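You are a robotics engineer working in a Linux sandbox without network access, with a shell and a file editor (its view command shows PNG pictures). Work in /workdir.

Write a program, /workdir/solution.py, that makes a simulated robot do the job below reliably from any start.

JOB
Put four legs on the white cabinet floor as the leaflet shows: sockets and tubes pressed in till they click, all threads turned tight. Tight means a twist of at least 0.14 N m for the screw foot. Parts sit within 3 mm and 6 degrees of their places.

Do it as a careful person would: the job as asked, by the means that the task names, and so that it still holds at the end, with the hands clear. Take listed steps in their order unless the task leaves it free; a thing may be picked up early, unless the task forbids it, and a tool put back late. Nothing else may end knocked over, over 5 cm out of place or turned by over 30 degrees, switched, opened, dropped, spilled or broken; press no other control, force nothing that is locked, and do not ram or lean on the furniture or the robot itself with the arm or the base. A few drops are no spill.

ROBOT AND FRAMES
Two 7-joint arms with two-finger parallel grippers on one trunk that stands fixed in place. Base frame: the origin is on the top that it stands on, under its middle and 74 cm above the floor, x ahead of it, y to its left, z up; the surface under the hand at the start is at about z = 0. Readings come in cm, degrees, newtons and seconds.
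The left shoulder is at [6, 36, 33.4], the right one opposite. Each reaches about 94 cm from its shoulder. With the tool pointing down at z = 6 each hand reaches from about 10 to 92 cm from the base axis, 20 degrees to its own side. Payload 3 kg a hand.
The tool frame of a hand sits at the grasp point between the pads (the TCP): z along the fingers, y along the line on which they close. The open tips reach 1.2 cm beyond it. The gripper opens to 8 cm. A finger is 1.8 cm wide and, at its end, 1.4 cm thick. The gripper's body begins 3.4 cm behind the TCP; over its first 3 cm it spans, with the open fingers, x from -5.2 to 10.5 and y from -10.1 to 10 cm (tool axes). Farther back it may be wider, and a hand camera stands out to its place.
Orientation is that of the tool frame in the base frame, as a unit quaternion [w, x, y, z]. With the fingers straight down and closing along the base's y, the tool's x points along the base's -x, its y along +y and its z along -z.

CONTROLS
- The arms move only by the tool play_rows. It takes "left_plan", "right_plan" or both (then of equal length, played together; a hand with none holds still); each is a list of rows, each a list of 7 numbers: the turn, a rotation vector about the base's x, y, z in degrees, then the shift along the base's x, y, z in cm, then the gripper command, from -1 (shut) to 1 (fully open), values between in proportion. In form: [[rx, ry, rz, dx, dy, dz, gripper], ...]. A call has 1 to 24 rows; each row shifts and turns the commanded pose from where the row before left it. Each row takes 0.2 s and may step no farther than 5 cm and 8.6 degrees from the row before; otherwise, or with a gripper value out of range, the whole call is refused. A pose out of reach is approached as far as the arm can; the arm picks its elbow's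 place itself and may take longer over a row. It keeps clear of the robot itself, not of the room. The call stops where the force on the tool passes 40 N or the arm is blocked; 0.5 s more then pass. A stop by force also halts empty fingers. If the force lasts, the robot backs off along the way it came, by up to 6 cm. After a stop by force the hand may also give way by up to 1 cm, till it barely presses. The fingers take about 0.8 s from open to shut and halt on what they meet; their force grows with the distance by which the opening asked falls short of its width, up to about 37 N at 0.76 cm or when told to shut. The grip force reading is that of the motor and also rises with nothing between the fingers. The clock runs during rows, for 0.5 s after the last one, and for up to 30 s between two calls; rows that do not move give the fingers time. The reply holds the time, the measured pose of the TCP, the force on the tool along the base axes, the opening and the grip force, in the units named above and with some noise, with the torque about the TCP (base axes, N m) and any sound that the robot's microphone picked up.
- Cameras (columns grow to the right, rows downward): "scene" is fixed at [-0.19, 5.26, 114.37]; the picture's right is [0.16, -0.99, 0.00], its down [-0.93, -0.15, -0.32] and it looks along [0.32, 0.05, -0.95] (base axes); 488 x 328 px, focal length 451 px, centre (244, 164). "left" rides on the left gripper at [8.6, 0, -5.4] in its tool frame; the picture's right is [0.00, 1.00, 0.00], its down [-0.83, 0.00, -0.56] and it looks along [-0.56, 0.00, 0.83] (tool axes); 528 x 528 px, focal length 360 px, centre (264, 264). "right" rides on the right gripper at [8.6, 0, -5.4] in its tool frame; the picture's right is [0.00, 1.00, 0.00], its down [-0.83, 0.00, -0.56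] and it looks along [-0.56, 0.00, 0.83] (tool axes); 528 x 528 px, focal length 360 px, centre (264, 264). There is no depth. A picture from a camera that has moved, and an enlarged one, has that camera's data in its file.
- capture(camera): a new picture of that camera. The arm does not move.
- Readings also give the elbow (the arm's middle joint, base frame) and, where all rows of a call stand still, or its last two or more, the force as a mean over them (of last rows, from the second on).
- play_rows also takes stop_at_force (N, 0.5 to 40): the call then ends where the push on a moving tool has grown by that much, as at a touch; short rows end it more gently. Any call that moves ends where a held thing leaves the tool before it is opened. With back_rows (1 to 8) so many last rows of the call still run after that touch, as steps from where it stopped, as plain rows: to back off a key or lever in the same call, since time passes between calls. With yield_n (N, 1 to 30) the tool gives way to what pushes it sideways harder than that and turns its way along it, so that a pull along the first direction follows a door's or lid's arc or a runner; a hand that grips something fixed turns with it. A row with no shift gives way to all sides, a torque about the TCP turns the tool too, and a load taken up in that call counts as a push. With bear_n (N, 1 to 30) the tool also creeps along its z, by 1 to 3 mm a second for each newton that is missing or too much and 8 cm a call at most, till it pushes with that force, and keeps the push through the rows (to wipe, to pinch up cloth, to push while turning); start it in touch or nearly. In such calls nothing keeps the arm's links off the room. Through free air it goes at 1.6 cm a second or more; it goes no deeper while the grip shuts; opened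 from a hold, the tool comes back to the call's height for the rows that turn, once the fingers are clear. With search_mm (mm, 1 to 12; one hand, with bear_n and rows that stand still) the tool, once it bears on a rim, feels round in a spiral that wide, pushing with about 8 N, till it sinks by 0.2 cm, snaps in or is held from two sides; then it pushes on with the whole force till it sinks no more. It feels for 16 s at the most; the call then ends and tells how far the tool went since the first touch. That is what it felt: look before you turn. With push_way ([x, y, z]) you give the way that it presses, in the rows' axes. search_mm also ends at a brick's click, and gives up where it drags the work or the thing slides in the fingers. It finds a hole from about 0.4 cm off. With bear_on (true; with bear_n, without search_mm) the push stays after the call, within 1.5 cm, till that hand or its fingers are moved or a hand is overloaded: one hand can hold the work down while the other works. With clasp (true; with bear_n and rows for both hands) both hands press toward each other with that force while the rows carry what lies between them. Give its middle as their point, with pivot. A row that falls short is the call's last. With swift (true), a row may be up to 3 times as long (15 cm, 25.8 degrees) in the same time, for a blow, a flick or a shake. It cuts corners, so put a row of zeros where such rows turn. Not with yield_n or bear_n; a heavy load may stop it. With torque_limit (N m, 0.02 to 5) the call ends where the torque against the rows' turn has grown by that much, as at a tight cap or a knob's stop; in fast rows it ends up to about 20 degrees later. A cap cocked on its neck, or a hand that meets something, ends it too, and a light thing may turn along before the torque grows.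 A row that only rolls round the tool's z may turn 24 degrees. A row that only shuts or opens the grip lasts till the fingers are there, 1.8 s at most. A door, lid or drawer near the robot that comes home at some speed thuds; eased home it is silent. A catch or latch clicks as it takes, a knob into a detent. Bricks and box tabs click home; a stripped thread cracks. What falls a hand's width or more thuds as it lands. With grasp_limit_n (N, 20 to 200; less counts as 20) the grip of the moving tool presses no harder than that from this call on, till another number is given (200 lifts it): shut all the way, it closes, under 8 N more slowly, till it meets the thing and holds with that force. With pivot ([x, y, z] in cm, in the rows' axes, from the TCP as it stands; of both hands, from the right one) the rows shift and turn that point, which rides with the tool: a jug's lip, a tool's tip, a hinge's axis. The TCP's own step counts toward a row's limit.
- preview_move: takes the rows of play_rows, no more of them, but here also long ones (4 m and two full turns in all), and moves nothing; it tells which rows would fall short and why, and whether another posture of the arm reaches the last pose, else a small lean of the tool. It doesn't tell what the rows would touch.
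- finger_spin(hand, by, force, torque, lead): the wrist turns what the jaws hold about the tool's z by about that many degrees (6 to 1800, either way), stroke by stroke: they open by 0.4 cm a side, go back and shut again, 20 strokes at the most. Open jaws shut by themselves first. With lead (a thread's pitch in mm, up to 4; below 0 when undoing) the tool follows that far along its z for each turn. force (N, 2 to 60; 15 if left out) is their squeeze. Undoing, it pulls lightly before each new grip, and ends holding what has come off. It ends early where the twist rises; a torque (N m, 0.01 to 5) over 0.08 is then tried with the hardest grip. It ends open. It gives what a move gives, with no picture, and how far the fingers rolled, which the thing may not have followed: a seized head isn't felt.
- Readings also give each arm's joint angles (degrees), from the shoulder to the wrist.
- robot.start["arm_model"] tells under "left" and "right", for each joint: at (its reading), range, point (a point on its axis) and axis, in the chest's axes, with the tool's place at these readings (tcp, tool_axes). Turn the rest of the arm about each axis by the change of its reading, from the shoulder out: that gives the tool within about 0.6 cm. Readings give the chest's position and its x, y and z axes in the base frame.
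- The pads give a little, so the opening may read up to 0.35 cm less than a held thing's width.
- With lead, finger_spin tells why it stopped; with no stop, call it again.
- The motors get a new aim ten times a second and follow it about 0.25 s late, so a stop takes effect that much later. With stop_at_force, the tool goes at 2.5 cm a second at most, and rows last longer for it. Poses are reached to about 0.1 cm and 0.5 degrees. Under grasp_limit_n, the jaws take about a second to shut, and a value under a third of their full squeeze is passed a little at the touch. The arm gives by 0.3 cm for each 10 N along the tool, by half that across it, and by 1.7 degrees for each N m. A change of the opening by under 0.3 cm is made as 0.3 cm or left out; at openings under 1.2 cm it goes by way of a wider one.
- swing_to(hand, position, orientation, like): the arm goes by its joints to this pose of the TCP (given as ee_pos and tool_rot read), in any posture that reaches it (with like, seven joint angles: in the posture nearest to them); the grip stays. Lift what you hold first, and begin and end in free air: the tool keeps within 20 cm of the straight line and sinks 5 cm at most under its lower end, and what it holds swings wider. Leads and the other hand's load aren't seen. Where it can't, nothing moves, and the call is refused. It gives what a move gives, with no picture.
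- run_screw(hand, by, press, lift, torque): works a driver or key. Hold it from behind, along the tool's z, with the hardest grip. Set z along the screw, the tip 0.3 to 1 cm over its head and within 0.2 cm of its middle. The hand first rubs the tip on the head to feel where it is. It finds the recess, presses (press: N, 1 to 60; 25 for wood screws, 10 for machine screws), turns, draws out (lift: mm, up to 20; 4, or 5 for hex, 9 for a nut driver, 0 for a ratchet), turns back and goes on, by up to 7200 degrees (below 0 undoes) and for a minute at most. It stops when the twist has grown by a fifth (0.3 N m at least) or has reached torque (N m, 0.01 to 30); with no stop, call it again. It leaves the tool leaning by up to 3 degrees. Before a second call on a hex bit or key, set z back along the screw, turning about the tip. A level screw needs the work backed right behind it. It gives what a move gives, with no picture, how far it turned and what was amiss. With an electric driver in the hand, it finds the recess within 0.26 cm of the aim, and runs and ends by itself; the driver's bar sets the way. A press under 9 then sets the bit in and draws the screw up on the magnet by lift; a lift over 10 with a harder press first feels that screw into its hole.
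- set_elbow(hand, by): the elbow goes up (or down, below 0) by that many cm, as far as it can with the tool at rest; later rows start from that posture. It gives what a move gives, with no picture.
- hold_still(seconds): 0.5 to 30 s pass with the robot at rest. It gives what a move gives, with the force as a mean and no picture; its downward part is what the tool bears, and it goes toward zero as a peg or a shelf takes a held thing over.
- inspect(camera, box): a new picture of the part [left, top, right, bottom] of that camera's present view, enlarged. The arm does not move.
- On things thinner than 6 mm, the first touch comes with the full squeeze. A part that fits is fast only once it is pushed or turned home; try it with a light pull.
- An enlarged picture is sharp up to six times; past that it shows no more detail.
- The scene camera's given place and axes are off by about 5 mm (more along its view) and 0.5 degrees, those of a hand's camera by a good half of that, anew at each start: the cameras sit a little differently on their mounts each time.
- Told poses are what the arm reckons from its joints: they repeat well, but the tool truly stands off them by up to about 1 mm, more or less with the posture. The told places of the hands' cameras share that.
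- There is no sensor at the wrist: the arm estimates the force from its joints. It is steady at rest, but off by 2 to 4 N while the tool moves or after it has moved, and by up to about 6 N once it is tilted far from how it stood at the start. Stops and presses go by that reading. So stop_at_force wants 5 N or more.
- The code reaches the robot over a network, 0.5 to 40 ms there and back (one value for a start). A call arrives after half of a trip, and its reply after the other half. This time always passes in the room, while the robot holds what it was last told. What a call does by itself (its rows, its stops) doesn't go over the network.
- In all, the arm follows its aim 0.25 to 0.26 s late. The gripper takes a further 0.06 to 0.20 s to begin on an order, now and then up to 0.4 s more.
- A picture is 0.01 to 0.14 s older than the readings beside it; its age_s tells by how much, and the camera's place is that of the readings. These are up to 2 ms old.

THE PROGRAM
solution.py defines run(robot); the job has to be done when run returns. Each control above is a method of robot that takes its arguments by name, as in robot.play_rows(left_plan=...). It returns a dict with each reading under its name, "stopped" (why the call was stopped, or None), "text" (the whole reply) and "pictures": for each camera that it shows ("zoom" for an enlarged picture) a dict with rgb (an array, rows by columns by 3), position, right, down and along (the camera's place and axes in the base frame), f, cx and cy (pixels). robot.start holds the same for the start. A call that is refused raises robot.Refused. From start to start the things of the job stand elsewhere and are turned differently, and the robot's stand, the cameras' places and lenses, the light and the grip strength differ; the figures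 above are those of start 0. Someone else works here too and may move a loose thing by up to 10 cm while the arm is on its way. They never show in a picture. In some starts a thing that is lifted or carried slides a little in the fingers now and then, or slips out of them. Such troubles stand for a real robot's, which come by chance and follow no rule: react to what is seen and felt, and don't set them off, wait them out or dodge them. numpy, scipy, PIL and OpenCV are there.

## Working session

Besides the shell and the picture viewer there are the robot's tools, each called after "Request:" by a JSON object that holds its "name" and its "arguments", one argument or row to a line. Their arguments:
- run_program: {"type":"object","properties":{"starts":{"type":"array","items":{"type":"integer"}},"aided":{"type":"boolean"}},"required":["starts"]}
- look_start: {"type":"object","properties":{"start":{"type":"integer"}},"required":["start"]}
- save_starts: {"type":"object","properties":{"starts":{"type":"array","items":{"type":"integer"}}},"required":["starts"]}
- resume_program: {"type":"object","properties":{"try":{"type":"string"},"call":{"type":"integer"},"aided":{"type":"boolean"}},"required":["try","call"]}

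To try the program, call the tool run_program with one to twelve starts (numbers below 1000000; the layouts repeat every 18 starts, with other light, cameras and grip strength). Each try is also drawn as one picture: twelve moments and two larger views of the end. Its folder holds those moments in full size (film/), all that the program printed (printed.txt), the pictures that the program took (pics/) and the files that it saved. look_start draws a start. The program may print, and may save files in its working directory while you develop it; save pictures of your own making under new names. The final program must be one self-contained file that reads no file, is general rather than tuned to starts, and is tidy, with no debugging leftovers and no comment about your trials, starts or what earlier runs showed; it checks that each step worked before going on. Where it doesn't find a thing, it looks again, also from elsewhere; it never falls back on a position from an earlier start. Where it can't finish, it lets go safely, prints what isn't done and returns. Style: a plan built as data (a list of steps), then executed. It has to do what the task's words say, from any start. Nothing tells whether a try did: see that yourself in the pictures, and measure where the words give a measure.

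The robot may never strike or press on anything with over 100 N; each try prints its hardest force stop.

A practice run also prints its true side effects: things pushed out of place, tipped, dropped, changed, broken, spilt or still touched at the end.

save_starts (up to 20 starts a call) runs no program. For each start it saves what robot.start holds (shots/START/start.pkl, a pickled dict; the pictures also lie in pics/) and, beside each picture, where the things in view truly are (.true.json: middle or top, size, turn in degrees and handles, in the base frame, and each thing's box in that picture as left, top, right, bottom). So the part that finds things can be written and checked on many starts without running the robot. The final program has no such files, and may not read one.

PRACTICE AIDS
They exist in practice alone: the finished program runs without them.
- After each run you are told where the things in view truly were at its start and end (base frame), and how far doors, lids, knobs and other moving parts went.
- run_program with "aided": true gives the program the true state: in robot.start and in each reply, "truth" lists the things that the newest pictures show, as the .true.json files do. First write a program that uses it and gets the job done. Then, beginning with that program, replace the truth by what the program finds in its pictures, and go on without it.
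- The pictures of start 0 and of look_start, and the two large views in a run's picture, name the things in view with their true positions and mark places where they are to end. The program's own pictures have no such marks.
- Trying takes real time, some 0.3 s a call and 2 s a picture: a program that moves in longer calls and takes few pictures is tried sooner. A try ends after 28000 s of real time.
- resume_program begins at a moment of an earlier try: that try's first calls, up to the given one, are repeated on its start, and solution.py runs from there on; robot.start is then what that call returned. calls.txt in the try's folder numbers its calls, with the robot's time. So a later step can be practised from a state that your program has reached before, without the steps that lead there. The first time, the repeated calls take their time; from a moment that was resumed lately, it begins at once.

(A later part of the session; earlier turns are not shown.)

```bash
cd /workdir && cat src/c_body.py src/d_arm.py
```

```text
# --------------------------------------------------------------------------------------------
# The robot's body
# --------------------------------------------------------------------------------------------

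TABLE = box((-200, 200), (-200, 200), (-50, 0))
CAMERA_POST = [cylinder(4.8, (0, 10)), box((-16, 2), (-3, 3), (0, 60)),
               box((-16, 12), (-8, 8), (60, 130))]
CAMERA_MOUNT = pose((8.6, 0, -5.4), np.array([Y, unit(np.array([-0.827, 0, -0.562])),
                                              unit(np.array([-0.562, 0, 0.827]))]).T)
PALM = np.concatenate([
    box((-2.1, 2.1), (-10.1, 10.1), (-11, -3.4)).skin(2.3),
    box((-5.2, -2.9), (-1.7, 1.7), (-8.3, -4.5)).skin(2.0),
    box((-1.5, 1.5), (-1.2, 1.2), (-2.4, 0)).moved(CAMERA_MOUNT).skin(1.6),
    np.linspace((3, 0, -9), (8, 0, -7), 4)])
FINGERTIP = np.array([(x * (0.9 if z < 1.1 else 0.55), y, z) for x in (-1, -0.5, 0, 0.5, 1)
                      for y in (0, 0.7, 1.4) for z in (1.2, 0.85, 0.15, -0.6)])
FINGER_SHANK = np.array([(x, y, z) for x in (-1.1, 0, 1.1) for y, z in (
    (1.8, -1.4), (2.4, -2.4), (2.4, -3.3), (1.1, -1.5), (0.9, -2.4))])
HAND_OUTLINE = np.concatenate([PALM[::3], np.linspace((0, -5.4, 1), (0, 5.4, 1), 5)])
HAND_BALLS = np.array([(0, y, -7, 4.2) for y in np.linspace(-7.5, 7.5, 5)]
                      + [(0, y, -1, 2.6) for y in np.linspace(-4.5, 4.5, 4)]
                      + [(-3.5, 0, -6.4, 3), (5, 0, -8, 2.5), (9.2, 0, -6.6, 2.5)])
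PAD_MIDDLE = 0.3            # how far the pads' middle lies beyond the TCP
EMPTY_OPENING = 1.4         # no part is as thin as this


def finger_solids(opening):
    return [solid for side in (-1, 1) for solid in (
        box((-0.95, 0.95), side * (opening / 2 + np.array([0, 1.5])), (-0.7, 1.25)),
        box((-1.15, 1.15), side * (opening / 2 + np.array([0.6, 2.0])), (-1.6, -0.6)),
        box((-1.2, 1.2), side * (opening / 2 + np.array([0.9, 2.6])), (-3.5, -1.6)))]


def finger_points(opening):
    """Points on both fingers in the tool frame, for one opening or for many."""
    finger = np.concatenate([FINGERTIP, FINGER_SHANK]) + np.multiply.outer(opening, Y / 2)[..., None, :]
    return np.concatenate([finger, finger * [1, -1, 1]], axis=-2)


def base_solids(shoulder):
    """The fixed foot of an arm."""
    solids = [cylinder(7.5, (0, 6)), cylinder(6.6, (6, 14)), box((-15.5, 1), (-9.6, 9.6), (0, 1.5)),
              box((-15.5, 0), (-8.4, 8.4), (0, 5)), box((-15.5, 0), (-7.2, 7.2), (0, 11))]
    return [solid.moved(pose(shoulder * [1, 1, 0])) for solid in solids]


class Chain:
    """Kinematics and bulk of one arm."""

    COLUMN, UPPER_ARM, FOREARM, WRIST = slice(0, 8), slice(8, 17), slice(17, 26), slice(26, None)

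    def __init__(self, model, chest):
        self.low, self.high = np.array(model['range']).T
        self.axes, self.points = unit(np.array(model['axis'])), np.array(model['point']) + chest
        rotation = Rotation.from_matrix(np.array(model['tool_axes']).T).as_matrix()
        self.tool = pose(np.array(model['tcp']) + chest, rotation)
        self.tool, self.points, axes = self.forward(-np.array(model['at']))
        self.axes = np.round(axes)
        self.shoulder = self.points[1]
        self.side = np.sign(self.shoulder[1])

    def forward(self, joints):
        """The tool's pose, and a point on each joint's axis with that axis."""
        rotation, shift, points, axes = np.eye(3), np.zeros(joints.shape[:-1] + (3,)), [], []
        for index, (point, axis) in enumerate(zip(self.points, self.axes)):
            points.append(rotation @ point + shift)
            rotation = rotation @ turn(axis, joints[..., index])
            axes.append(rotation @ axis)
            shift = points[-1] - rotation @ point
        return pose(shift, rotation) @ self.tool, np.stack(points, -2), np.stack(axes, -2)

    def margin(self, joints):
        return np.minimum(joints - self.low, self.high - joints)

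    def postures(self, tools, step=8.0, least_margin=5.0):
        """Joint angles that reach each tool pose, and the index of the pose that each reaches.

        With the last joint given, the wrist's place fixes the elbow's angle, and the forearm
        has to stand at a right angle to the sixth axis: that leaves four closed-form answers.
        """
        spins = np.arange(self.low[6] + least_margin + 1, self.high[6] - least_margin, step)
        which, last = (grid.ravel() for grid in np.meshgrid(np.arange(len(tools)), spins))
        hand = tools[which] @ np.linalg.inv(self.tool)
        link6 = hand[:, :3, :3] @ turn(self.axes[6], -last)
        flange = place_points(hand, self.points[6:])[:, 0]
        span = flange + link6 @ (self.points[5] - self.points[6]) - self.shoulder
        upper, lower = self.points[3] - self.shoulder, self.points[5] - self.points[3]
        cosine = ((np.sum(span ** 2, 1) - upper @ upper - lower @ lower)
                  / (2 * np.linalg.norm(upper) * np.linalg.norm(lower)))
        elbow = np.degrees(np.arccos(np.clip(cosine, -1, 1))) + angle_between(upper, lower)
        bend = turn(self.axes[3], elbow)
        rest_span, rest_forearm = upper + bend @ lower, bend @ UP
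        sixth = link6 @ self.axes[5]
        frame = frame_from(span, sixth)
        along = np.sum(unit(rest_span) * rest_forearm, 1)
        across = -along * np.sum(sixth * frame[..., 0], 1) / np.sum(sixth * frame[..., 1], 1)
        aside = 1 - along ** 2 - across ** 2
        found = []
        for sign, lean in itertools.product((1, -1), repeat=2):
            local = np.stack([along, across, sign * np.sqrt(np.maximum(aside, 0))], 1)
            forearm = np.einsum('nij,nj->ni', frame, local)
            arm = frame_from(span, forearm) @ np.swapaxes(frame_from(rest_span, rest_forearm), 1, 2)
            wrist = np.swapaxes(arm @ bend, 1, 2) @ link6
            joints = np.degrees(np.stack([
                np.arctan2(lean * arm[:, 1, 2], lean * arm[:, 0, 2]),
                lean * np.arccos(np.clip(arm[:, 2, 2], -1, 1)),
                np.arctan2(lean * arm[:, 2, 1], -lean * arm[:, 2, 0]), np.zeros(len(arm)),
                np.arctan2(-wrist[:, 0, 1], wrist[:, 1, 1]),
                np.arctan2(-wrist[:, 2, 0], wrist[:, 2, 2]), np.zeros(len(arm))], 1)) * self.axes.sum(1)
            joints[:, 3], joints[:, 6] = elbow, last
            good = (np.abs(cosine) < 1) & (aside > 0) & (self.margin(joints).min(1) > least_margin)
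            found.append((joints[good], which[good]))
        return [np.concatenate(column) for column in zip(*found)]

    def jacobian(self, joints):
        tool, points, axes = self.forward(joints)
        levers = np.cross(axes, tool[..., None, :3, 3] - points) / 40
        return tool, np.swapaxes(np.concatenate([levers, axes], -1), -1, -2)

    def follow(self, joints, goals, steps=6):
        """The postures that straight rows lead through, and how far they end from the goals."""
        start = self.forward(joints)[0]
        shift, rotation = difference(start, goals)
        path = []
        for share in np.minimum(np.arange(1, steps + 2) / steps, 1):
            turned = Rotation.from_rotvec(share * rotation, degrees=True).as_matrix()
            tool, jacobian = self.jacobian(joints)
            to_go = difference(tool, pose(start[:, :3, 3] + share * shift, turned @ start[:, :3, :3]))
            error = np.concatenate([to_go[0] / 40, np.radians(to_go[1])], 1)[..., None]
            flipped = np.swapaxes(jacobian, 1, 2)
            change = flipped @ np.linalg.solve(jacobian @ flipped + 1e-4 * np.eye(6), error)
            joints = joints + np.degrees(change[..., 0])
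            path.append(joints)
        return np.stack(path, 1), np.linalg.norm(difference(self.forward(joints)[0], goals)[0], axis=1)

    def balls(self, joints):
        """The tool's pose, and centres and radii of balls that cover the links."""
        tool, points, axes = self.forward(joints)
        shoulder, upper_end, elbow, wrist = (points[..., i, :] for i in (1, 2, 3, 5))
        forearm = axes[..., 4, :] * self.axes[4, 2]
        plate = -self.side * axes[..., 5, :] * self.axes[5, 1]
        tcp, sideways, ahead = (tool[..., :3, i] for i in (3, 1, 2))
        links = [
            (shoulder - 18 * UP, shoulder - 5 * UP, 5.8, 4),
            (shoulder - 7 * axes[..., 1, :], shoulder + 7 * axes[..., 1, :], 6.2, 4),
            (0.8 * shoulder + 0.2 * upper_end, 0.25 * shoulder + 0.75 * upper_end, 6.3, 5),
            (elbow - 5.5 * axes[..., 3, :], elbow + 5.5 * axes[..., 3, :], 6.2, 4),
            (wrist - 33 * forearm, wrist - 22 * forearm, 6.2, 3),
            (wrist - 19 * forearm + 3 * plate, wrist - 4 * forearm + 8 * plate, 5.0, 6),
            (wrist - plate, wrist + 7.5 * plate, 5.6, 3),
            (tcp - 24.5 * ahead, tcp - 13 * ahead, 4.9, 4),
            (tcp - 12.5 * ahead - 7.5 * sideways, tcp - 12.5 * ahead + 7.5 * sideways, 2.4, 6)]
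        centres = np.concatenate([np.linspace(a, b, count, axis=-2) for a, b, _, count in links], -2)
        return tool, centres, np.repeat([link[2] for link in links], [link[3] for link in links])



class Arm:
    """One arm with its hand and camera: its latest readings and its plain moves."""

    def __init__(self, robot, name):
        self.robot, self.name = robot, name
        self.chain = Chain(robot.start['arm_model'][name], np.array(robot.start['chest position']))
        self.base = base_solids(self.chain.shoulder)
        self.camera_error = np.eye(4)
        self.white = None       # the colour that its camera gives to the floor
        self.grip = 1.0
        self.load = None        # the part in the fingers
        self.hold = None        # its pose in the tool frame
        self.sounds = []
        self.read(robot.start)

    def read(self, reply):
        w, x, y, z = reply[self.name + '_tool_rot']
        self.tool = pose(reply[self.name + '_ee_pos'], Rotation.from_quat([x, y, z, w]).as_matrix())
        self.joints = np.array(reply[self.name + '_joint angles'])
        self.force = np.array(reply[self.name + '_ft_force'])
        self.opening = reply[self.name + '_opening']
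        self.sounds += [line for line in reply.get('text', '').splitlines() if line.startswith('heard')]
        if self.load:
            self.load.pose = self.tool @ self.hold
        return reply

    def call(self, control, **arguments):
        try:
            return self.read(getattr(self.robot, control)(**arguments))
        except self.robot.Refused as refusal:
            raise Setback(f'the {self.name} arm refused to move: {refusal}') from None

    def play(self, steps, **options):
        """Play rows of a turn and a shift each; tell why they stopped, if they did."""
        rows = [[*map(float, step), float(self.grip)] for step in steps]
        for first in range(0, len(rows), 24):
            options[self.name + '_plan'] = rows[first:first + 24]
            stopped = self.call('play_rows', **options)['stopped']
            if stopped:
                return stopped
        return None

    def move(self, goal, pace=2.0, **options):
        """Go straight to a pose, by so many cm a row."""
        shift, rotation = difference(self.tool, goal)
        count = int(max(np.linalg.norm(shift) / pace, np.linalg.norm(rotation) / 6)) + 1
        return self.play([np.concatenate([rotation, shift]) / count] * count, **options)

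    def is_at(self, goal, within=0.4):
        shift, rotation = difference(self.tool, goal)
        return np.linalg.norm(shift) < within and np.linalg.norm(rotation) < 8 * within

    def settle_at(self, goal, within=0.04):
        """Work off what friction in the joints has left of a move."""
        for _ in range(3):
            if self.is_at(goal, within) or self.move(goal):
                break

    def open_to(self, width):
        self.grip = np.clip(width / 4 - 1, -1, 1)
        self.play(np.zeros((1, 6)))

    def swing(self, joints):
        goal = self.chain.forward(joints)[0]
        x, y, z, w = Rotation.from_matrix(goal[:3, :3]).as_quat().tolist()
        stopped = self.call('swing_to', hand=self.name, position=goal[:3, 3].tolist(),
                            orientation=[w, x, y, z], like=joints.tolist())['stopped']
        if not self.is_at(goal, 1.5):
            raise Setback(f'the {self.name} arm was stopped on its way: {stopped}')

    def check_load(self):
        if self.load and self.opening < EMPTY_OPENING:
            lost, self.load = self.load, None
            raise Setback(f'the {lost.kind.name} slipped out of the fingers')

    def hand_points(self):
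        """Points on the hand and on its load, in the tool frame."""
        load = [place_points(self.hold, self.load.kind.points)] if self.load else []
        return np.concatenate([PALM, finger_points(self.opening), *load])

    def bulk(self, joints):
        """Centres and radii of balls that cover the links and the hand."""
        tool, centres, radii = self.chain.balls(joints)
        return (np.concatenate([centres, place_points(tool, HAND_BALLS[:, :3])]),
                np.concatenate([radii, HAND_BALLS[:, 3]]))


# --------------------------------------------------------------------------------------------
# Moving without touching anything
# --------------------------------------------------------------------------------------------

BOUNDS = [box((-200, 200), (-200, -88), (0, 200)), box((100, 200), (-200, 200), (0, 200)),
          box((-200, -38), (-200, 200), (0, 200))]
LINK_MARGIN = 1.0
TRAVEL_MARGIN = 2.0
PARKED = np.array([0.0, -32, 0, 105, 0, 75, 0])


class Workspace:
    """All that stands on the table, and the ways through it."""

    def __init__(self, robot):
        self.arms = [Arm(robot, name) for name in ('left', 'right')]
        self.floor = None       # the floor's pose, once it has been found
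        self.bench = TABLE
        self.furniture = []     # floor, board, holders and leaflet
        self.screen = None      # it stands along the bench's left edge
        self.parts = []
        self.random = np.random.default_rng(0)

    def other(self, arm):
        return self.arms[arm is self.arms[0]]

    def things(self, but=None):
        loads = [but] + [arm.load for arm in self.arms]
        return self.furniture + [solid for part in self.parts if part not in loads
                                 for solid in part.solids()]

    def obstacles(self, but=None):
        bases = [solid for arm in self.arms for solid in arm.base]
        return [TABLE, self.screen, *BOUNDS, *CAMERA_POST, *bases, *self.things(but)]

    def body_room(self, arm, joints, other_joints=PARKED):
        """Room between the links and all else, and between the hand and the robot."""
        tool, centres, radii = arm.chain.balls(joints)
        hand = place_points(tool, HAND_OUTLINE)
        moving, sizes = centres[..., Chain.UPPER_ARM.start:, :], radii[Chain.UPPER_ARM.start:]
        wrist, trunk = Chain.WRIST, slice(0, Chain.UPPER_ARM.stop)
        other_arm = self.other(arm).bulk(other_joints)
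        gaps = [clearance(self.obstacles(), moving, reach=10) - sizes,
                ball_gaps(moving, *other_arm) - sizes - 2,
                ball_gaps(hand, *other_arm) - 2,
                ball_gaps(hand, centres[..., :Chain.FOREARM.stop, :], radii[:Chain.FOREARM.stop]),
                ball_gaps(centres[..., wrist, :], centres[..., trunk, :], radii[trunk]) - radii[wrist]]
        return np.min([gap.min(-1) for gap in gaps], axis=0)

    def travel_room(self, arm, joints):
        """How far each posture is from being too tight to swing through."""
        hand = place_points(arm.chain.forward(joints)[0], arm.hand_points())
        return np.minimum(clearance(self.obstacles(), hand).min(-1) - TRAVEL_MARGIN,
                          self.body_room(arm, joints, self.other(arm).joints) - LINK_MARGIN)

    @staticmethod
    def strain(arm, joints):
        """A cost for postures near a joint's end, stretched out or with a low elbow."""
        tight = np.maximum(0, 1 - arm.chain.margin(joints) / 25)
        elbow_height = arm.chain.forward(joints)[1][..., 3, 2]
        return (3 * np.sum(tight ** 2, -1) + np.maximum(0, 55 - joints[..., 3]) / 12
                + np.maximum(0, 50 - elbow_height) / 25)

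    def best_posture(self, arm, tools, costs=0.0, onward=()):
        """The cheapest way to reach one of the tool poses and to go straight on from there.

        Each entry of `onward` holds, for each tool pose, a pose to go to from it. The answer
        is the cost, the index of the pose, and the postures at it and at each onward pose.
        """
        if not len(tools):
            return None
        joints, which = arm.chain.postures(tools, step=8.0 if len(tools) < 30 else 16.0)
        away = np.abs(joints - arm.joints)
        total = (np.broadcast_to(costs, len(tools))[which] + self.strain(arm, joints)
                 + (away.max(1) + away.mean(1)) / 250)
        order = np.argsort(total)[:640]
        for batch in np.split(order, [40, 160]):
            if len(batch):
                batch = batch[self.body_room(arm, joints[batch]) > LINK_MARGIN][:40]
            if not len(batch):
                continue
            stops, cost, room = [joints[batch]], total[batch], self.body_room(arm, joints[batch])
            for goals in onward:
                path, miss = arm.chain.follow(stops[0], goals[which[batch]])
                fine = (miss < 0.1) & (arm.chain.margin(path).min((1, 2)) > 4)
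                room = np.minimum(room, np.where(fine, self.body_room(arm, path[:, 1::2]).min(1), -1))
                cost = cost + (self.strain(arm, path).max(1) / 2
                               + np.abs(path[:, -1] - stops[0]).max(1) / 60)
                stops.append(path[:, -1])
            cost = np.where(room > LINK_MARGIN, cost + np.maximum(0, 3 - room) / 2, np.inf)
            best = np.argmin(cost)
            if np.isfinite(cost[best]):
                return cost[best], which[batch[best]], [stop[best] for stop in stops]
        return None

    def free_stretch(self, arm, start, end, least):
        """The postures from a start toward an end, as far as they are free."""
        line = np.linspace(start, end, int(np.abs(end - start).max() / 2) + 3)
        return line[:np.argmin(np.append(self.travel_room(arm, line) >= least, False))]

    def shortest_way(self, arm, nodes, least):
        """The shortest free path from the first posture to the second by way of the others."""
        places = arm.chain.forward(nodes)[0][:, :3, 3]
        lengths, free = cdist(nodes, nodes) + 2 * cdist(places, places) + 25, set()
        while True:
            distance, before = dijkstra(lengths, indices=0, return_predecessors=True)
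            if np.isinf(distance[1]):
                return None
            path = [1]
            while path[0]:
                path.insert(0, before[path[0]])
            for a, b in set(zip(path, path[1:])) - free:
                if not np.array_equal(self.free_stretch(arm, nodes[a], nodes[b], least)[-1:], nodes[[b]]):
                    lengths[a, b] = lengths[b, a] = 0
                    break
                free.add((a, b))
            else:
                return nodes[path[1:]]

    def explore(self, arm, ends, least):
        """Grow a tree of free moves from each end; give the postures by which they join."""
        trees = [[[end]] for end in ends]
        for attempt in range(1200):
            trees.reverse()
            target = ends[attempt // 2 % 2] + self.random.normal(size=7) * (25 + attempt / 10)
            target = np.clip(target, arm.chain.low + 5, arm.chain.high - 5)
            branches = []
            for tree in trees:
                nearest = tree[np.argmin(cdist([target], [branch[-1] for branch in tree]))]
                stretch = self.free_stretch(arm, nearest[-1], target, least)
                if len(stretch) < 3:
                    break
                if branches and np.array_equal(stretch[-1], target):
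                    return np.array(branches[0][1:] + nearest[1:])
                target = stretch[min(len(stretch) - 2, 20)]
                tree.append(nearest + [target])
                branches.append(tree[-1])
        return np.zeros((0, 7))

    def route(self, arm, goal):
        """Postures that lead to the goal: straight, over the top, or wherever there is a way."""
        chain, ends = arm.chain, np.array([arm.joints, goal])
        least = min(0, self.travel_room(arm, ends).min() - 0.2)
        tools = chain.forward(ends)[0]
        raised = [chain.follow(ends, shifted(tools, height * UP))[0][:, -1] for height in (6, 14, 26)]
        nodes = np.clip(np.concatenate(raised), chain.low + 5, chain.high - 5)
        nodes = np.concatenate([ends, nodes[self.travel_room(arm, nodes) > 0]])
        for _ in range(3):
            way = self.shortest_way(arm, nodes, least)
            if way is not None:
                return way
            nodes = np.concatenate([nodes, self.explore(arm, ends, min(0, least + 0.2))])
        raise Setback(f'no free way was found for the {arm.name} arm')

    def travel(self, arm, goal):
        """Swing to a posture, in hops that bulge too little for the arm to seek its own way."""
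        if goal is not PARKED:
            self.park(self.other(arm))
        for posture in self.route(arm, goal):
            while True:
                line = np.linspace(arm.joints, posture, 25)
                places = arm.chain.forward(line)[0][:, :3, 3]
                reach = next((end for end in range(24, 1, -1) if is_direct(places[:end + 1])), 1)
                arm.swing(line[reach])
                arm.check_load()
                if reach == 24:
                    break

    def aim_camera(self, arm, eyes, target, costs=0.0, rolls=np.arange(0.0, 360, 30)):
        """Bring the hand's camera to one of some places, looking at the target."""
        upright = frame_from(target - eyes, X + 0.1 * Y)[:, None, :, [1, 2, 0]]
        tools = pose(eyes[:, None], upright @ turn(UP, rolls)) @ np.linalg.inv(CAMERA_MOUNT)
        costs = np.repeat(np.broadcast_to(costs, len(eyes)), len(rolls))
        tools = tools.reshape(-1, 4, 4)
        free = clearance(self.obstacles(), place_points(tools, arm.hand_points())).min(1) > 3
        found = self.best_posture(arm, tools[free], costs[free])
        if not found:
            raise Setback(f'the {arm.name} camera cannot be brought to look at {np.round(target)}')
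        self.travel(arm, found[2][0])

    def park(self, arm):
        """Hold the hand high up at the arm's own side, where it waits while the other works."""
        if np.abs(arm.joints - PARKED).max() > 10:
            self.travel(arm, PARKED)


def screen_at(y):
    return box((-200, 200), (y, 200), (0, 200))


def is_direct(places):
    chord = np.linspace(places[0], places[-1], len(places))
    return (np.linalg.norm(places - chord, axis=1).max() < 12
            and places[:, 2].min() > min(places[0, 2], places[-1, 2]) - 3)
```

```bash
cd /workdir && cat src/e_sight.py
```

```text
# --------------------------------------------------------------------------------------------
# Pictures
# --------------------------------------------------------------------------------------------

class View:
    """A picture from a hand's camera, with what of the robot stood before it."""

    def __init__(self, picture, arm, other):
        axes = np.array([picture[name] for name in ('right', 'down', 'along')], float).T
        self.arm, self.tool = arm, arm.tool
        self.told = pose(picture['position'], Rotation.from_matrix(axes).as_matrix())
        self.focal, self.centre = picture['f'], np.array([picture['cx'], picture['cy']]) - 0.5
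        self.rgb = np.asarray(picture['rgb'], np.float32)
        self.fingers = [solid.moved(arm.tool) for solid in finger_solids(arm.opening)]
        own = [values[:Chain.FOREARM.stop] for values in arm.bulk(arm.joints)]
        self.links = [np.concatenate(pair) for pair in zip(own, other.bulk(other.joints))]
        self.bases = arm.base + other.base + CAMERA_POST[:2]
        self.colours = self.rating = self.filling = self.telling = None

    @property
    def pose(self):
        return self.told @ self.arm.camera_error

    @property
    def eye(self):
        return self.pose[:3, 3]

    def project(self, points):
        camera = self.pose
        local = (points - camera[:3, 3]) @ camera[:3, :3]
        return self.centre + self.focal * local[..., :2] / np.maximum(local[..., 2:], 0.5)

    def rays(self, pixels):
        local = np.concatenate([(pixels - self.centre) / self.focal, np.ones_like(pixels[..., :1])], -1)
        return local @ self.pose[:3, :3].T

    def spots(self, height, step):
        """Where the rays through every so many pixels meet a level plane."""
        rows, columns = (np.arange((step - 1) / 2, size, step) for size in self.rgb.shape[:2])
        rays = self.rays(np.stack(np.meshgrid(columns, rows), -1))
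        return self.eye + rays * (height - self.eye[2]) / np.minimum(rays[..., 2:], -1e-3)

    def shows(self, point, border=0):
        """Whether a point lies in the picture, with nothing of the robot before it."""
        pixel = self.project(point)
        return (np.all((pixel > border) & (pixel < self.rgb.shape[1::-1] - np.array(border)))
                and not self.blocked(point[None])[0])

    def blocked(self, points, solids=()):
        """Whether the robot or one of some solids stands before each point."""
        centres, radii = self.links
        along = unit(points - self.eye) @ (centres - self.eye).T
        in_line = np.sum((centres - self.eye) ** 2, 1) - along ** 2 < radii ** 2
        nearer = (along > 0) & (along < np.linalg.norm(points - self.eye, axis=1)[:, None])
        return (in_line & nearer).any(1) | hidden(points, self.eye, [*self.fingers, *self.bases, *solids])

    def rate_pixels(self, floor, bench=TABLE, leaflet=()):
        """Rate each pixel: 1 on a part, -1 on what parts lie on, 0 where there is no telling.

        The parts are grey or black. Bench, board and holders are warm or green, though less
        so where sunlight bleaches them. On the white floor, a part is what is dark.
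        """
        self.colours = cv2.GaussianBlur(self.rgb / self.arm.white, (0, 0), 0.7)
        smooth = cv2.GaussianBlur(self.colours, (0, 0), 0.8)
        light = smooth.mean(2)
        red, green, blue = np.log(smooth + 0.045).transpose(2, 0, 1)
        warmth = red - blue + np.maximum(green - (red + blue) / 2, 0)
        rating = ((np.interp(light, [0.2, 0.55, 0.85, 1.1], [0.2, 0.11, 0, -0.04]) - warmth)
                  / np.interp(light, [0.2, 0.85], [0.1, 0.05]))
        level = (self.spots(FLOOR_HEIGHT, 1) - floor[:3, 3]) @ floor[:3, :2]
        on_floor = (np.abs(level) < FLOOR.half[:2]).all(2)
        rating[on_floor] = (0.68 - light[on_floor]) / 0.18
        spots = self.spots(0, 4)
        points = spots.reshape(-1, 3)
        unclear = (bench.distance(points) > 0.01) | self.blocked(points, leaflet)
        unclear = cv2.dilate(unclear.reshape(spots.shape[:2]).astype(np.float32), np.ones((3, 3)))
        self.telling = 1 - cv2.resize(unclear, rating.shape[::-1])
        self.rating = np.clip(rating, -1, 1).astype(np.float32) * self.telling
        # Light from the ground tints a part's hollows, so dark gaps in a part count as filled.
        gap = np.ones((int(1.5 * self.focal / self.eye[2]) * 2 + 1,) * 2)
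        closed = cv2.morphologyEx(cv2.medianBlur(self.rating, 3), cv2.MORPH_CLOSE, gap)
        self.filling = np.where((light < 0.33) & (red - green < 0.12), closed * self.telling, self.rating)


def hidden(points, eye, solids):
    """Whether one of some solids stands between each point and an eye."""
    result = np.zeros(len(points), bool)
    if len(points):
        middle = points.mean(0)
        way, offsets = eye - middle, np.array([solid.pose[:3, 3] for solid in solids]) - middle
        aside = offsets - np.clip(offsets @ way / (way @ way), 0, 1)[:, None] * way
        gaps = np.linalg.norm(aside, axis=1) - np.linalg.norm([solid.half for solid in solids], axis=1)
        for index in np.flatnonzero(gaps < np.linalg.norm(points - middle, axis=1).max()):
            result |= solids[index].blocks(points, eye)
    return result


def sample(image, pixels, outside=0.0):
    """The values of an image between its pixels."""
    flat = pixels.reshape(-1, 2).astype(np.float32)
    grid = np.resize(flat, (len(flat) // 1024 + 1, 1024, 2))
    values = cv2.remap(image, grid, None, cv2.INTER_LINEAR, borderValue=(outside,) * 4)
    return values.reshape(-1, *image.shape[2:])[:len(flat)].reshape(pixels.shape[:-1] + image.shape[2:])


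def level_grid(xs, ys, height, spacing):
    return np.stack(np.meshgrid(np.arange(*xs, spacing), np.arange(*ys, spacing), [height],
                                indexing='ij'), -1)[:, :, 0]


# --------------------------------------------------------------------------------------------
# Finding the floor, and how the cameras sit on the hands
# --------------------------------------------------------------------------------------------

def find_floor(view):
    """The floor's pose from the pattern of dark holes in a white face, or None."""
    grid = level_grid(view.eye[0] + np.array([-40, 40]), view.eye[1] + np.array([-40, 40]), FLOOR_HEIGHT, 0.2)
    flat = sample(view.rgb[..., 2].copy(), view.project(grid))
    around = cv2.morphologyEx(flat, cv2.MORPH_CLOSE, np.ones((9, 9)))
    dark = (flat < 0.6 * around) & (around > 0.5 * np.percentile(flat, 90))
    _, _, stats, middles = cv2.connectedComponentsWithStats(dark.astype(np.uint8))
    round_enough = (stats[:, 2:4].max(1) <= 7) & (stats[:, 4] >= 7)
    spots = grid[0, 0] + 0.2 * np.pad(middles[round_enough, ::-1], ((0, 0), (0, 1)))
    best, most = None, 5
    for first, second in zip(*np.nonzero(np.abs(cdist(spots, spots) - 23) < 0.7)):
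        rotation = frame_from(np.cross(spots[second] - spots[first], UP), spots[second] - spots[first])
        for hole in HOLES[HOLES[:, 1] < 0] if rotation[0, 0] > 0 else ():
            floor = pose(spots[first] - rotation @ hole, rotation)
            count = np.sum(cdist(place_points(floor, HOLES), spots).min(1) < 0.6)
            if count > most:
                best, most = floor, count
    return best


def find_holes(view, floor, reach):
    """Those holes that a view shows plainly near where they are expected, and their pixels."""
    patch = level_grid(*[(-0.7 - reach, 0.71 + reach)] * 2, 0, 0.05)
    holes, pixels = [], []
    for hole in HOLES:
        grid = place_points(floor, hole + patch)
        flat = sample(view.rgb[..., 2].copy(), view.project(grid))
        white = np.percentile(flat, 65) + 1
        darkness = np.clip((0.8 - flat / white) / 0.3, 0, 1)
        _, labels, stats, _ = cv2.connectedComponentsWithStats((darkness > 0).astype(np.uint8))
        for label, (left, top, width, height, area) in enumerate(stats):
            inside = 0 < left < len(flat) - width and 0 < top < len(flat) - height
            plain = 0.7 < area * 0.05 ** 2 / (np.pi * HOLE_RADIUS ** 2) < 1.9 and abs(width - height) < 4
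            if label and inside and plain and white > 60:
                weights = darkness * (labels == label)
                holes.append(hole)
                pixels.append(view.project(np.tensordot(weights, grid, 2) / weights.sum()))
                break
    return np.reshape(holes, (-1, 3)), np.reshape(pixels, (-1, 2))


def calibrate(views, floor):
    """Fit the floor's pose and the cameras' errors to the holes; give the pose and the misfit."""
    arms = list(dict.fromkeys(view.arm for view in views))
    doubt = np.tile([0.3] * 3 + [np.radians(0.35)] * 3, len(arms))

    def misfit(values):
        for arm, six in zip(arms, values[3:].reshape(-1, 6)):
            arm.camera_error = nudge(six)
        fitted = floor @ nudge(np.array([*values[:2], 0, 0, 0, values[2]]))
        return fitted, np.concatenate([(view.project(place_points(fitted, holes)) - pixels).ravel()
                                       for view, (holes, pixels) in zip(views, seen)])

    for reach in (0.9, 0.4):
        seen = [find_holes(view, floor, reach) for view in views]
        result = least_squares(lambda values: np.append(misfit(values)[1] / 0.6, values[3:] / doubt),
                               np.zeros(3 + len(doubt)), loss='soft_l1')
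        floor, errors = misfit(result.x)
    return floor, errors


def white_of(views, floor):
    """The colour that the floor's face has in some views."""
    points = place_points(floor, level_grid((-12, 12.1), (-15, 15.1), 0, 3).reshape(-1, 3))
    colours = np.concatenate([sample(view.rgb, view.project(points))[~view.blocked(points)]
                              for view in views])
    return np.median(colours[colours.min(1) > 0], axis=0)


# --------------------------------------------------------------------------------------------
# Finding the leaflet and the edges of the bench
# --------------------------------------------------------------------------------------------

def find_leaflet(views, floor):
    """The leaflet's solids, from where the border of its near side stands out brightest."""
    sheet = LEAFLET.solids[0]
    foot = np.array([(0, y, -1) for y in np.linspace(-0.9, 0.9, 10)])
    ends = np.array([(0, y, z) for y in (-1, 1) for z in np.linspace(-0.9, 0, 6)])
    border = place_points(sheet.pose, np.concatenate([foot, ends]) * sheet.half)
    outward = np.concatenate([np.tile(-X, (len(foot), 1)), ends * Y])
    blues = [np.where(view.telling > 0.5, np.log(view.colours[..., 2] + 0.05), np.nan) for view in views]
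    best = floor @ pose((BOARD.high[0] + 16, 0, -FLOOR_HEIGHT))
    for step, counts in ((1.5, (5, 16, 8)), (0.4, (4, 4, 4))):
        x, y, yaw = (grid.ravel() for grid in np.meshgrid(*[np.arange(-n, n + 1) * step for n in counts]))
        tried = best @ pose(np.stack([x, y, 0 * x], 1), turn(UP, 2 * yaw))
        score = 0
        for view, blue in zip(views, blues):
            inside, outside = (sample(blue, view.project(place_points(tried, border + way * outward)), np.nan)
                               for way in (-step, step))
            score = score + np.nansum(np.clip(inside - outside, -0.5, 1), axis=1)
        best = tried[np.argmax(score)]
    return [solid.moved(best) for solid in LEAFLET.solids]


def find_bench(views, floor):
    """The bench top: it ends where, beyond the board, its warm colour gives way to the room's."""
    grid = level_grid((-80, 80), (-80, 80), -FLOOR_HEIGHT, 0.5)
    pixels = [view.project(place_points(floor, grid)) for view in views]
    rating = sum(sample(view.rating, where) for view, where in zip(views, pixels))
    telling = sum(sample(view.telling, where) for view, where in zip(views, pixels))
    places, spans = grid[:, 0, 0], []
    for axis in (0, 1):
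        along = np.abs(places) < BOARD.half[1 - axis] + 8
        total, count = (np.compress(along, values, 1 - axis).sum(1 - axis) for values in (rating, telling))
        rise = np.convolve(total / (count + 10), np.repeat([1, 0, -1], [5, 1, 5]), 'same')
        spans.append([places[np.argmin(np.where(places < BOARD.low[axis] - 3, rise, 0))],
                      places[np.argmax(np.where(places > BOARD.high[axis] + 3, rise, 0))]])
    return box(*spans, (-50, -FLOOR_HEIGHT)).moved(floor)
```

```bash
cd /workdir && cat src/f_parts.py
```

```text
# --------------------------------------------------------------------------------------------
# Finding the parts
# --------------------------------------------------------------------------------------------

VOXEL = 0.5
LOOSE_DOUBT = np.array([1.0, 1.0, 1.0, 0.25, 0.25, 0.25])   # cm and radians
GOOD_FIT = 0.5


def visible_edges(kind, eye):
    """Points on the edges that an eye can see, each with its edge's direction and its outside."""
    found = []
    for points, normals in kind.edges:
        facing = np.sum((eye - points) * normals, axis=2)
        for level, way in ((-1, 1), (0, -1))[:len(points)]:
            end_on = way * (eye[2] - points[level, 0, 2]) > 0
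            seen = end_on | (facing[level] > 0) & (len(points) > 1)
            ring, out = points[level, seen], normals[level, seen]
            found.append((ring, np.cross(UP, out), out + way * UP))
        for first in np.flatnonzero(facing[0] * np.roll(facing[0], -1) < 0) if len(points) > 2 else ():
            pair = [first, (first + 1) % facing.shape[1]]
            shares = np.abs(facing[0, pair[::-1]]) / np.abs(facing[0, pair]).sum()
            line, out = shares @ points[1:-1, pair], shares @ normals[1:-1, pair]
            found.append((line, np.tile(UP, (len(line), 1)), out))
    points, along, outside = (np.concatenate(column) for column in zip(*found))
    seen = ~hidden(points, eye, kind.solids + kind.ribs)
    return points[seen], along[seen], outside[seen]


class Outline:
    """The edges of a part as one view should show them."""

    def __init__(self, part, view, occluders):
        self.view = view
        eye = (view.eye - part.middle) @ part.pose[:3, :3]
        points, along, outside = visible_edges(part.kind, eye)
        across = unit(np.cross(along, points - eye))
        across *= np.sign(np.sum(across * outside, 1, keepdims=True))
        placed = place_points(part.pose, points)
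        pixels = view.project(placed)
        seen = (np.all((pixels > 3) & (pixels < np.array(view.rgb.shape[1::-1]) - 4), axis=1)
                & ~view.blocked(placed, occluders))
        self.points, self.across = points[seen], across[seen]
        self.lengths = EDGE_SPACING * np.linalg.norm(np.cross(along, unit(points - eye)), axis=1)[seen]
        beyond = eye + 2 * (self.points + 0.15 * self.across - eye)
        self.outer = ~hidden(beyond, eye, part.kind.solids)
        self.scale = view.focal / np.linalg.norm(eye)       # pixels to a cm

    def match(self, where, reach):
        """Seek each edge across its direction.

        The answer holds the normal of the plane through the eye and the edge that was found,
        how plain that edge is, how far off it lies, and whether it parts a part from ground.
        """
        view, points = self.view, place_points(where, self.points)
        across = self.across @ where[:3, :3].T
        pixels = view.project(points)
        ways = unit(view.project(points + 0.05 * across) - pixels)
        pixel = max(1.0, self.scale / 25)
        count = int(np.ceil(2 * max(reach * self.scale / pixel, 1.5))) + 1
        offsets = pixel / 2 * np.arange(-count - 3, count + 4)
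        lines = pixels[:, None] + offsets[:, None] * ways[:, None]
        colours, rating = sample(view.colours, lines), sample(view.rating, lines)
        contrast = (np.linalg.norm(colours[:, 4:-2] - colours[:, 2:-4], axis=2)
                    / np.sqrt(colours[:, 3:-3].mean(2) + 0.03))
        parting = np.clip((rating[:, :-6] - rating[:, 6:]) / 2, 0, 1) * self.outer[:, None]
        strength = (np.minimum(contrast, 0.3) + 0.3 * contrast) * (0.3 + parting) + 0.08 * parting
        offsets = offsets[3:-3]
        peaks = (strength[:, 1:-1] >= strength[:, :-2]) & (strength[:, 1:-1] > strength[:, 2:])
        liked = peaks * strength[:, 1:-1] * np.exp(-(offsets[1:-1] / offsets[-1]) ** 2)
        best, rows = np.argmax(liked, axis=1) + 1, np.arange(len(points))
        before, top, after = (strength[rows, best + step] for step in (-1, 0, 1))
        found = offsets[best] + pixel / 4 * np.clip((after - before) / (2 * top - before - after + 1e-6), -1, 1)
        edge = pixels + found[:, None] * ways
        planes = unit(np.cross(view.rays(edge), view.rays(edge + ways[:, ::-1] * [1, -1])))
        plain = np.clip(top / 0.1 - 0.15, 0, 1) * peaks[rows, best - 1] * np.where(self.outer, 1, 0.5)
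        return planes, plain, found / self.scale, parting[rows, best]


def fit(part, views, occluders, doubt=LOOSE_DOUBT, axes=np.eye(3), reaches=(0.8, 0.4, 0.2)):
    """The pose that lays a part's edges on those in the views, and how well it does (0 to 1).

    The doubt tells how far the present pose may be off, along and about the given axes.
    """
    fitted, change = Part(part.kind, part.pose), np.zeros(6)
    occluders = [solid for solid in occluders if solid.distance(part.middle) < 14]
    for reach in reaches:
        outlines = [Outline(fitted, view, occluders) for view in views]
        outlines = [outline for outline in outlines if len(outline.points) > 10]
        if not outlines:
            return part.pose, 0.0
        for _ in range(3):
            rows, gaps = [np.diag(1 / doubt)], [change / doubt]
            for outline in outlines:
                planes, plain, off, _ = outline.match(fitted.pose, reach)
                points = place_points(fitted.pose, outline.points)
                noise = np.hypot(1 / outline.scale, 0.04)
                weights = np.sqrt(plain / 4 / (1 + (off / max(noise, reach / 3)) ** 2)) / noise
                levers = np.cross(points - fitted.middle, planes)
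                rows.append(weights[:, None] * np.concatenate([planes @ axes, levers @ axes], 1))
                gaps.append(weights * np.sum(planes * (points - outline.view.eye), 1))
            step = -np.linalg.lstsq(np.concatenate(rows), np.concatenate(gaps))[0]
            change += step
            turned = Rotation.from_rotvec(axes @ step[3:]).as_matrix() @ fitted.pose[:3, :3]
            fitted.pose = pose(fitted.middle + axes @ step[:3], turned)
    return fitted.pose, agreement(fitted.pose, outlines)


def agreement(where, outlines):
    """The share of a part's outer edge that the views bear out, with a bonus for inner edges."""
    support = total = 0
    for outline in outlines:
        _, plain, off, parting = outline.match(where, 0.2)
        pixels = outline.view.project(place_points(where, outline.points - 0.3 * outline.across))
        telling, inside = sample(outline.view.telling, pixels), sample(outline.view.filling, pixels)
        found = plain * np.exp(-(off / np.hypot(1.3 / outline.scale, 0.08)) ** 2)
        weights = outline.scale * outline.lengths * np.where(outline.outer, 0.3 + 0.7 * telling, 1)
        outer = found * (1 - 0.6 * telling * (1 - parting)) + np.minimum(inside, 0) / 2
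        support += weights @ np.where(outline.outer, outer, found - 0.06)
        total += weights @ outline.outer
    return support / (total + 30)


def unrest(part, furniture):
    """How far a part is from lying on something: afloat, or sunk into the bench or the board."""
    points = place_points(part.pose, part.kind.points)
    bulk = place_points(part.pose, np.concatenate([solid.rims(1.0) for solid in part.kind.solids[:2]]))
    return max(clearance([TABLE, *furniture], points).min(), -clearance([TABLE, *furniture[:2]], bulk).min())


def grounded(part, furniture):
    """A part's pose, put right down on the bench or the board if it all but lies there."""
    gap = clearance([TABLE, *furniture[:2]], place_points(part.pose, part.kind.points)).min()
    return shifted(part.pose, -gap * UP) if abs(gap) < 0.25 else part.pose


def resting_rotations(kind, tilt):
    """The ways in which a part may be turned while it lies at some tilt, flat or propped up."""
    yaws = turn(UP, np.arange(0.0, 360, 15))
    if tilt % 180 == 0:
        return yaws[:1 if kind.round else 12] @ turn(X, tilt)
    spins = [0.0] if kind.round or tilt > 45 else [0.0, 60.0, 120.0]
    return (yaws[:, None] @ turn(X, tilt) @ turn(UP, spins)).reshape(-1, 3, 3)


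def footprint(kind, rotation):
    """Voxels that a part fills, as many beside it that it leaves free, and its middle's height."""
    solids = [solid.moved(pose(rotation=rotation)) for solid in kind.solids]
    lowest = (kind.points @ rotation[2]).min()
    steps = np.array(list(itertools.product(range(-11, 12), range(-11, 12), range(1, 17))))
    gaps = clearance(solids, steps * VOXEL + lowest * UP, reach=2).reshape(23, 23, 16)
    nearest, level = gaps.min(2).ravel(), gaps.argmin(2).ravel()
    columns = steps.reshape(-1, 16, 3)[np.arange(len(level)), level]
    filled = steps[np.abs(gaps.ravel() + 0.1) < 0.22]
    free = columns[np.abs(nearest - 0.75) < 0.25]
    return [rows[np.linspace(0, len(rows) - 1, 48).astype(int)] for rows in (filled, free)], -lowest


@functools.cache
def footprints(kind):
    """For each way of resting: its tilt, rotation, voxels, and the height of the part's middle."""
    rows = [(tilt, rotation, *footprint(kind, rotation))
            for tilt in kind.rests for rotation in resting_rotations(kind, tilt)]
    return [np.array(column) for column in zip(*rows)]


def carve(views, grid):
    """How surely each voxel is filled (-1 to 1): what two views look past is empty."""
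    lowest = np.ones((2,) + grid.shape[:-1], np.float32)
    count = np.zeros(grid.shape[:-1], np.float32)
    for view in views:
        pixels = view.project(grid)
        telling = sample(view.telling, pixels)
        rating = sample(view.filling, pixels) + 1 - telling
        lowest = np.minimum(lowest, [rating, np.maximum(rating, lowest[0])])
        count += telling
    surely = np.where(count > 2.5, lowest.mean(0), lowest[0])
    return np.minimum(surely, np.clip(count - 0.9, -0.3, 1))


def guesses(views, kinds, xs, ys):
    """Rough poses of parts that would fill what the views leave uncarved, the likeliest first."""
    rim = 11 * VOXEL
    plan = level_grid(xs + np.array([-rim, rim]), ys + np.array([-rim, rim]), 0, VOXEL).astype(np.float32)
    grid = plan[:, :, None] + (np.arange(24)[:, None] * VOXEL * UP).astype(np.float32)
    filled = carve(views, grid)
    solid_enough = cv2.blur(filled, (3, 3))[..., 2:14].max(2) > 0.3
    seeds = np.argwhere(solid_enough[11:-11, 11:-11]) + 11
    levels = np.round(np.array([0, FLOOR_HEIGHT + BOARD.high[2], FLOOR_HEIGHT]) / VOXEL).astype(int)
    seeds = np.array([(*seed, level) for seed in seeds for level in levels], int).reshape(-1, 3)
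    strides = np.array(filled.strides) // filled.itemsize
    places, found = grid[tuple(seeds.T)], []
    for kind in kinds if len(seeds) else ():
        tilts, rotations, voxels, heights = footprints(kind)
        scores = np.array([filled.ravel()[(seeds @ strides)[:, None, None] + shape @ strides].mean(2)
                           @ [0.6, -0.4] for shape in voxels])
        while (best := scores.max()) > 0.35:
            near = np.linalg.norm((places - places[np.argmax(scores.max(0))])[:, :2], axis=1) < 3
            for tilt in np.repeat(kind.rests, 2):
                shape, seed = np.unravel_index(np.argmax(scores * np.outer(tilts == tilt, near)), scores.shape)
                if tilts[shape] == tilt and near[seed] and scores[shape, seed] > best - 0.35:
                    where = pose(places[seed] + heights[shape] * UP, rotations[shape])
                    found.append((scores[shape, seed], Part(kind, where)))
                scores[np.ix_((tilts == tilt) & alike(kind, rotations, rotations[shape]), near)] = 0
            scores[:, near] = 0
    return [part for score, part in found if not any(
        rival > score + 0.35 and np.linalg.norm(other.middle - part.middle) < 3.5 for rival, other in found)]


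def alike(kind, rotations, other):
    """Whether a part looks much the same when turned in these ways as in another."""
    long_side = angle_between(rotations[..., 0], other[:, 0])
    return ((angle_between(rotations[..., 2], other[:, 2]) < 33)
            & (kind.round | (np.minimum(long_side, 180 - long_side) < 33)))


def overlap(part, other):
    if np.linalg.norm(part.middle - other.middle) > 10:
        return False
    cores = [place_points(one.pose, one.kind.points * 0.6) for one in (part, other)]
    return min(clearance(other.solids(), cores[0]).min(), clearance(part.solids(), cores[1]).min()) < 0


def find_parts(views, kinds, xs, ys, furniture, known=(), expected=()):
    """The parts that the views show within a rectangle, apart from some that are known."""
    occluders = furniture + [solid for part in known for solid in part.solids()]

    def refine(part, **options):
        showing = sorted((view for view in views if view.shows(part.middle)),
                         key=lambda view: np.linalg.norm(view.eye - part.middle))
        part.pose, quality = fit(part, showing[:4], occluders, **options)
        part.quality = quality - 0.3 * max(0, unrest(part, occluders) - 0.3)

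    rough = [guess for guess in guesses(views, kinds, xs, ys) + [Part(part.kind, part.pose) for part in expected]
             if not any(np.linalg.norm(guess.middle - part.middle) < 2 for part in known)]
    for part in rough:
        refine(part, reaches=(0.8,))
    rough = [part for part in rough if not any(
        other.quality > part.quality + 0.3 and np.linalg.norm(other.middle - part.middle) < 3 for other in rough)]
    for part in rough:
        refine(part, reaches=(0.5, 0.25))
    found = []
    for part in sorted(rough, key=lambda part: -part.quality):
        if part.quality > 0.25 and not any(overlap(part, other) for other in [*found, *known]):
            found.append(part)
    find_parts.rated = [(p.quality,p) for p in rough]
    return found
```

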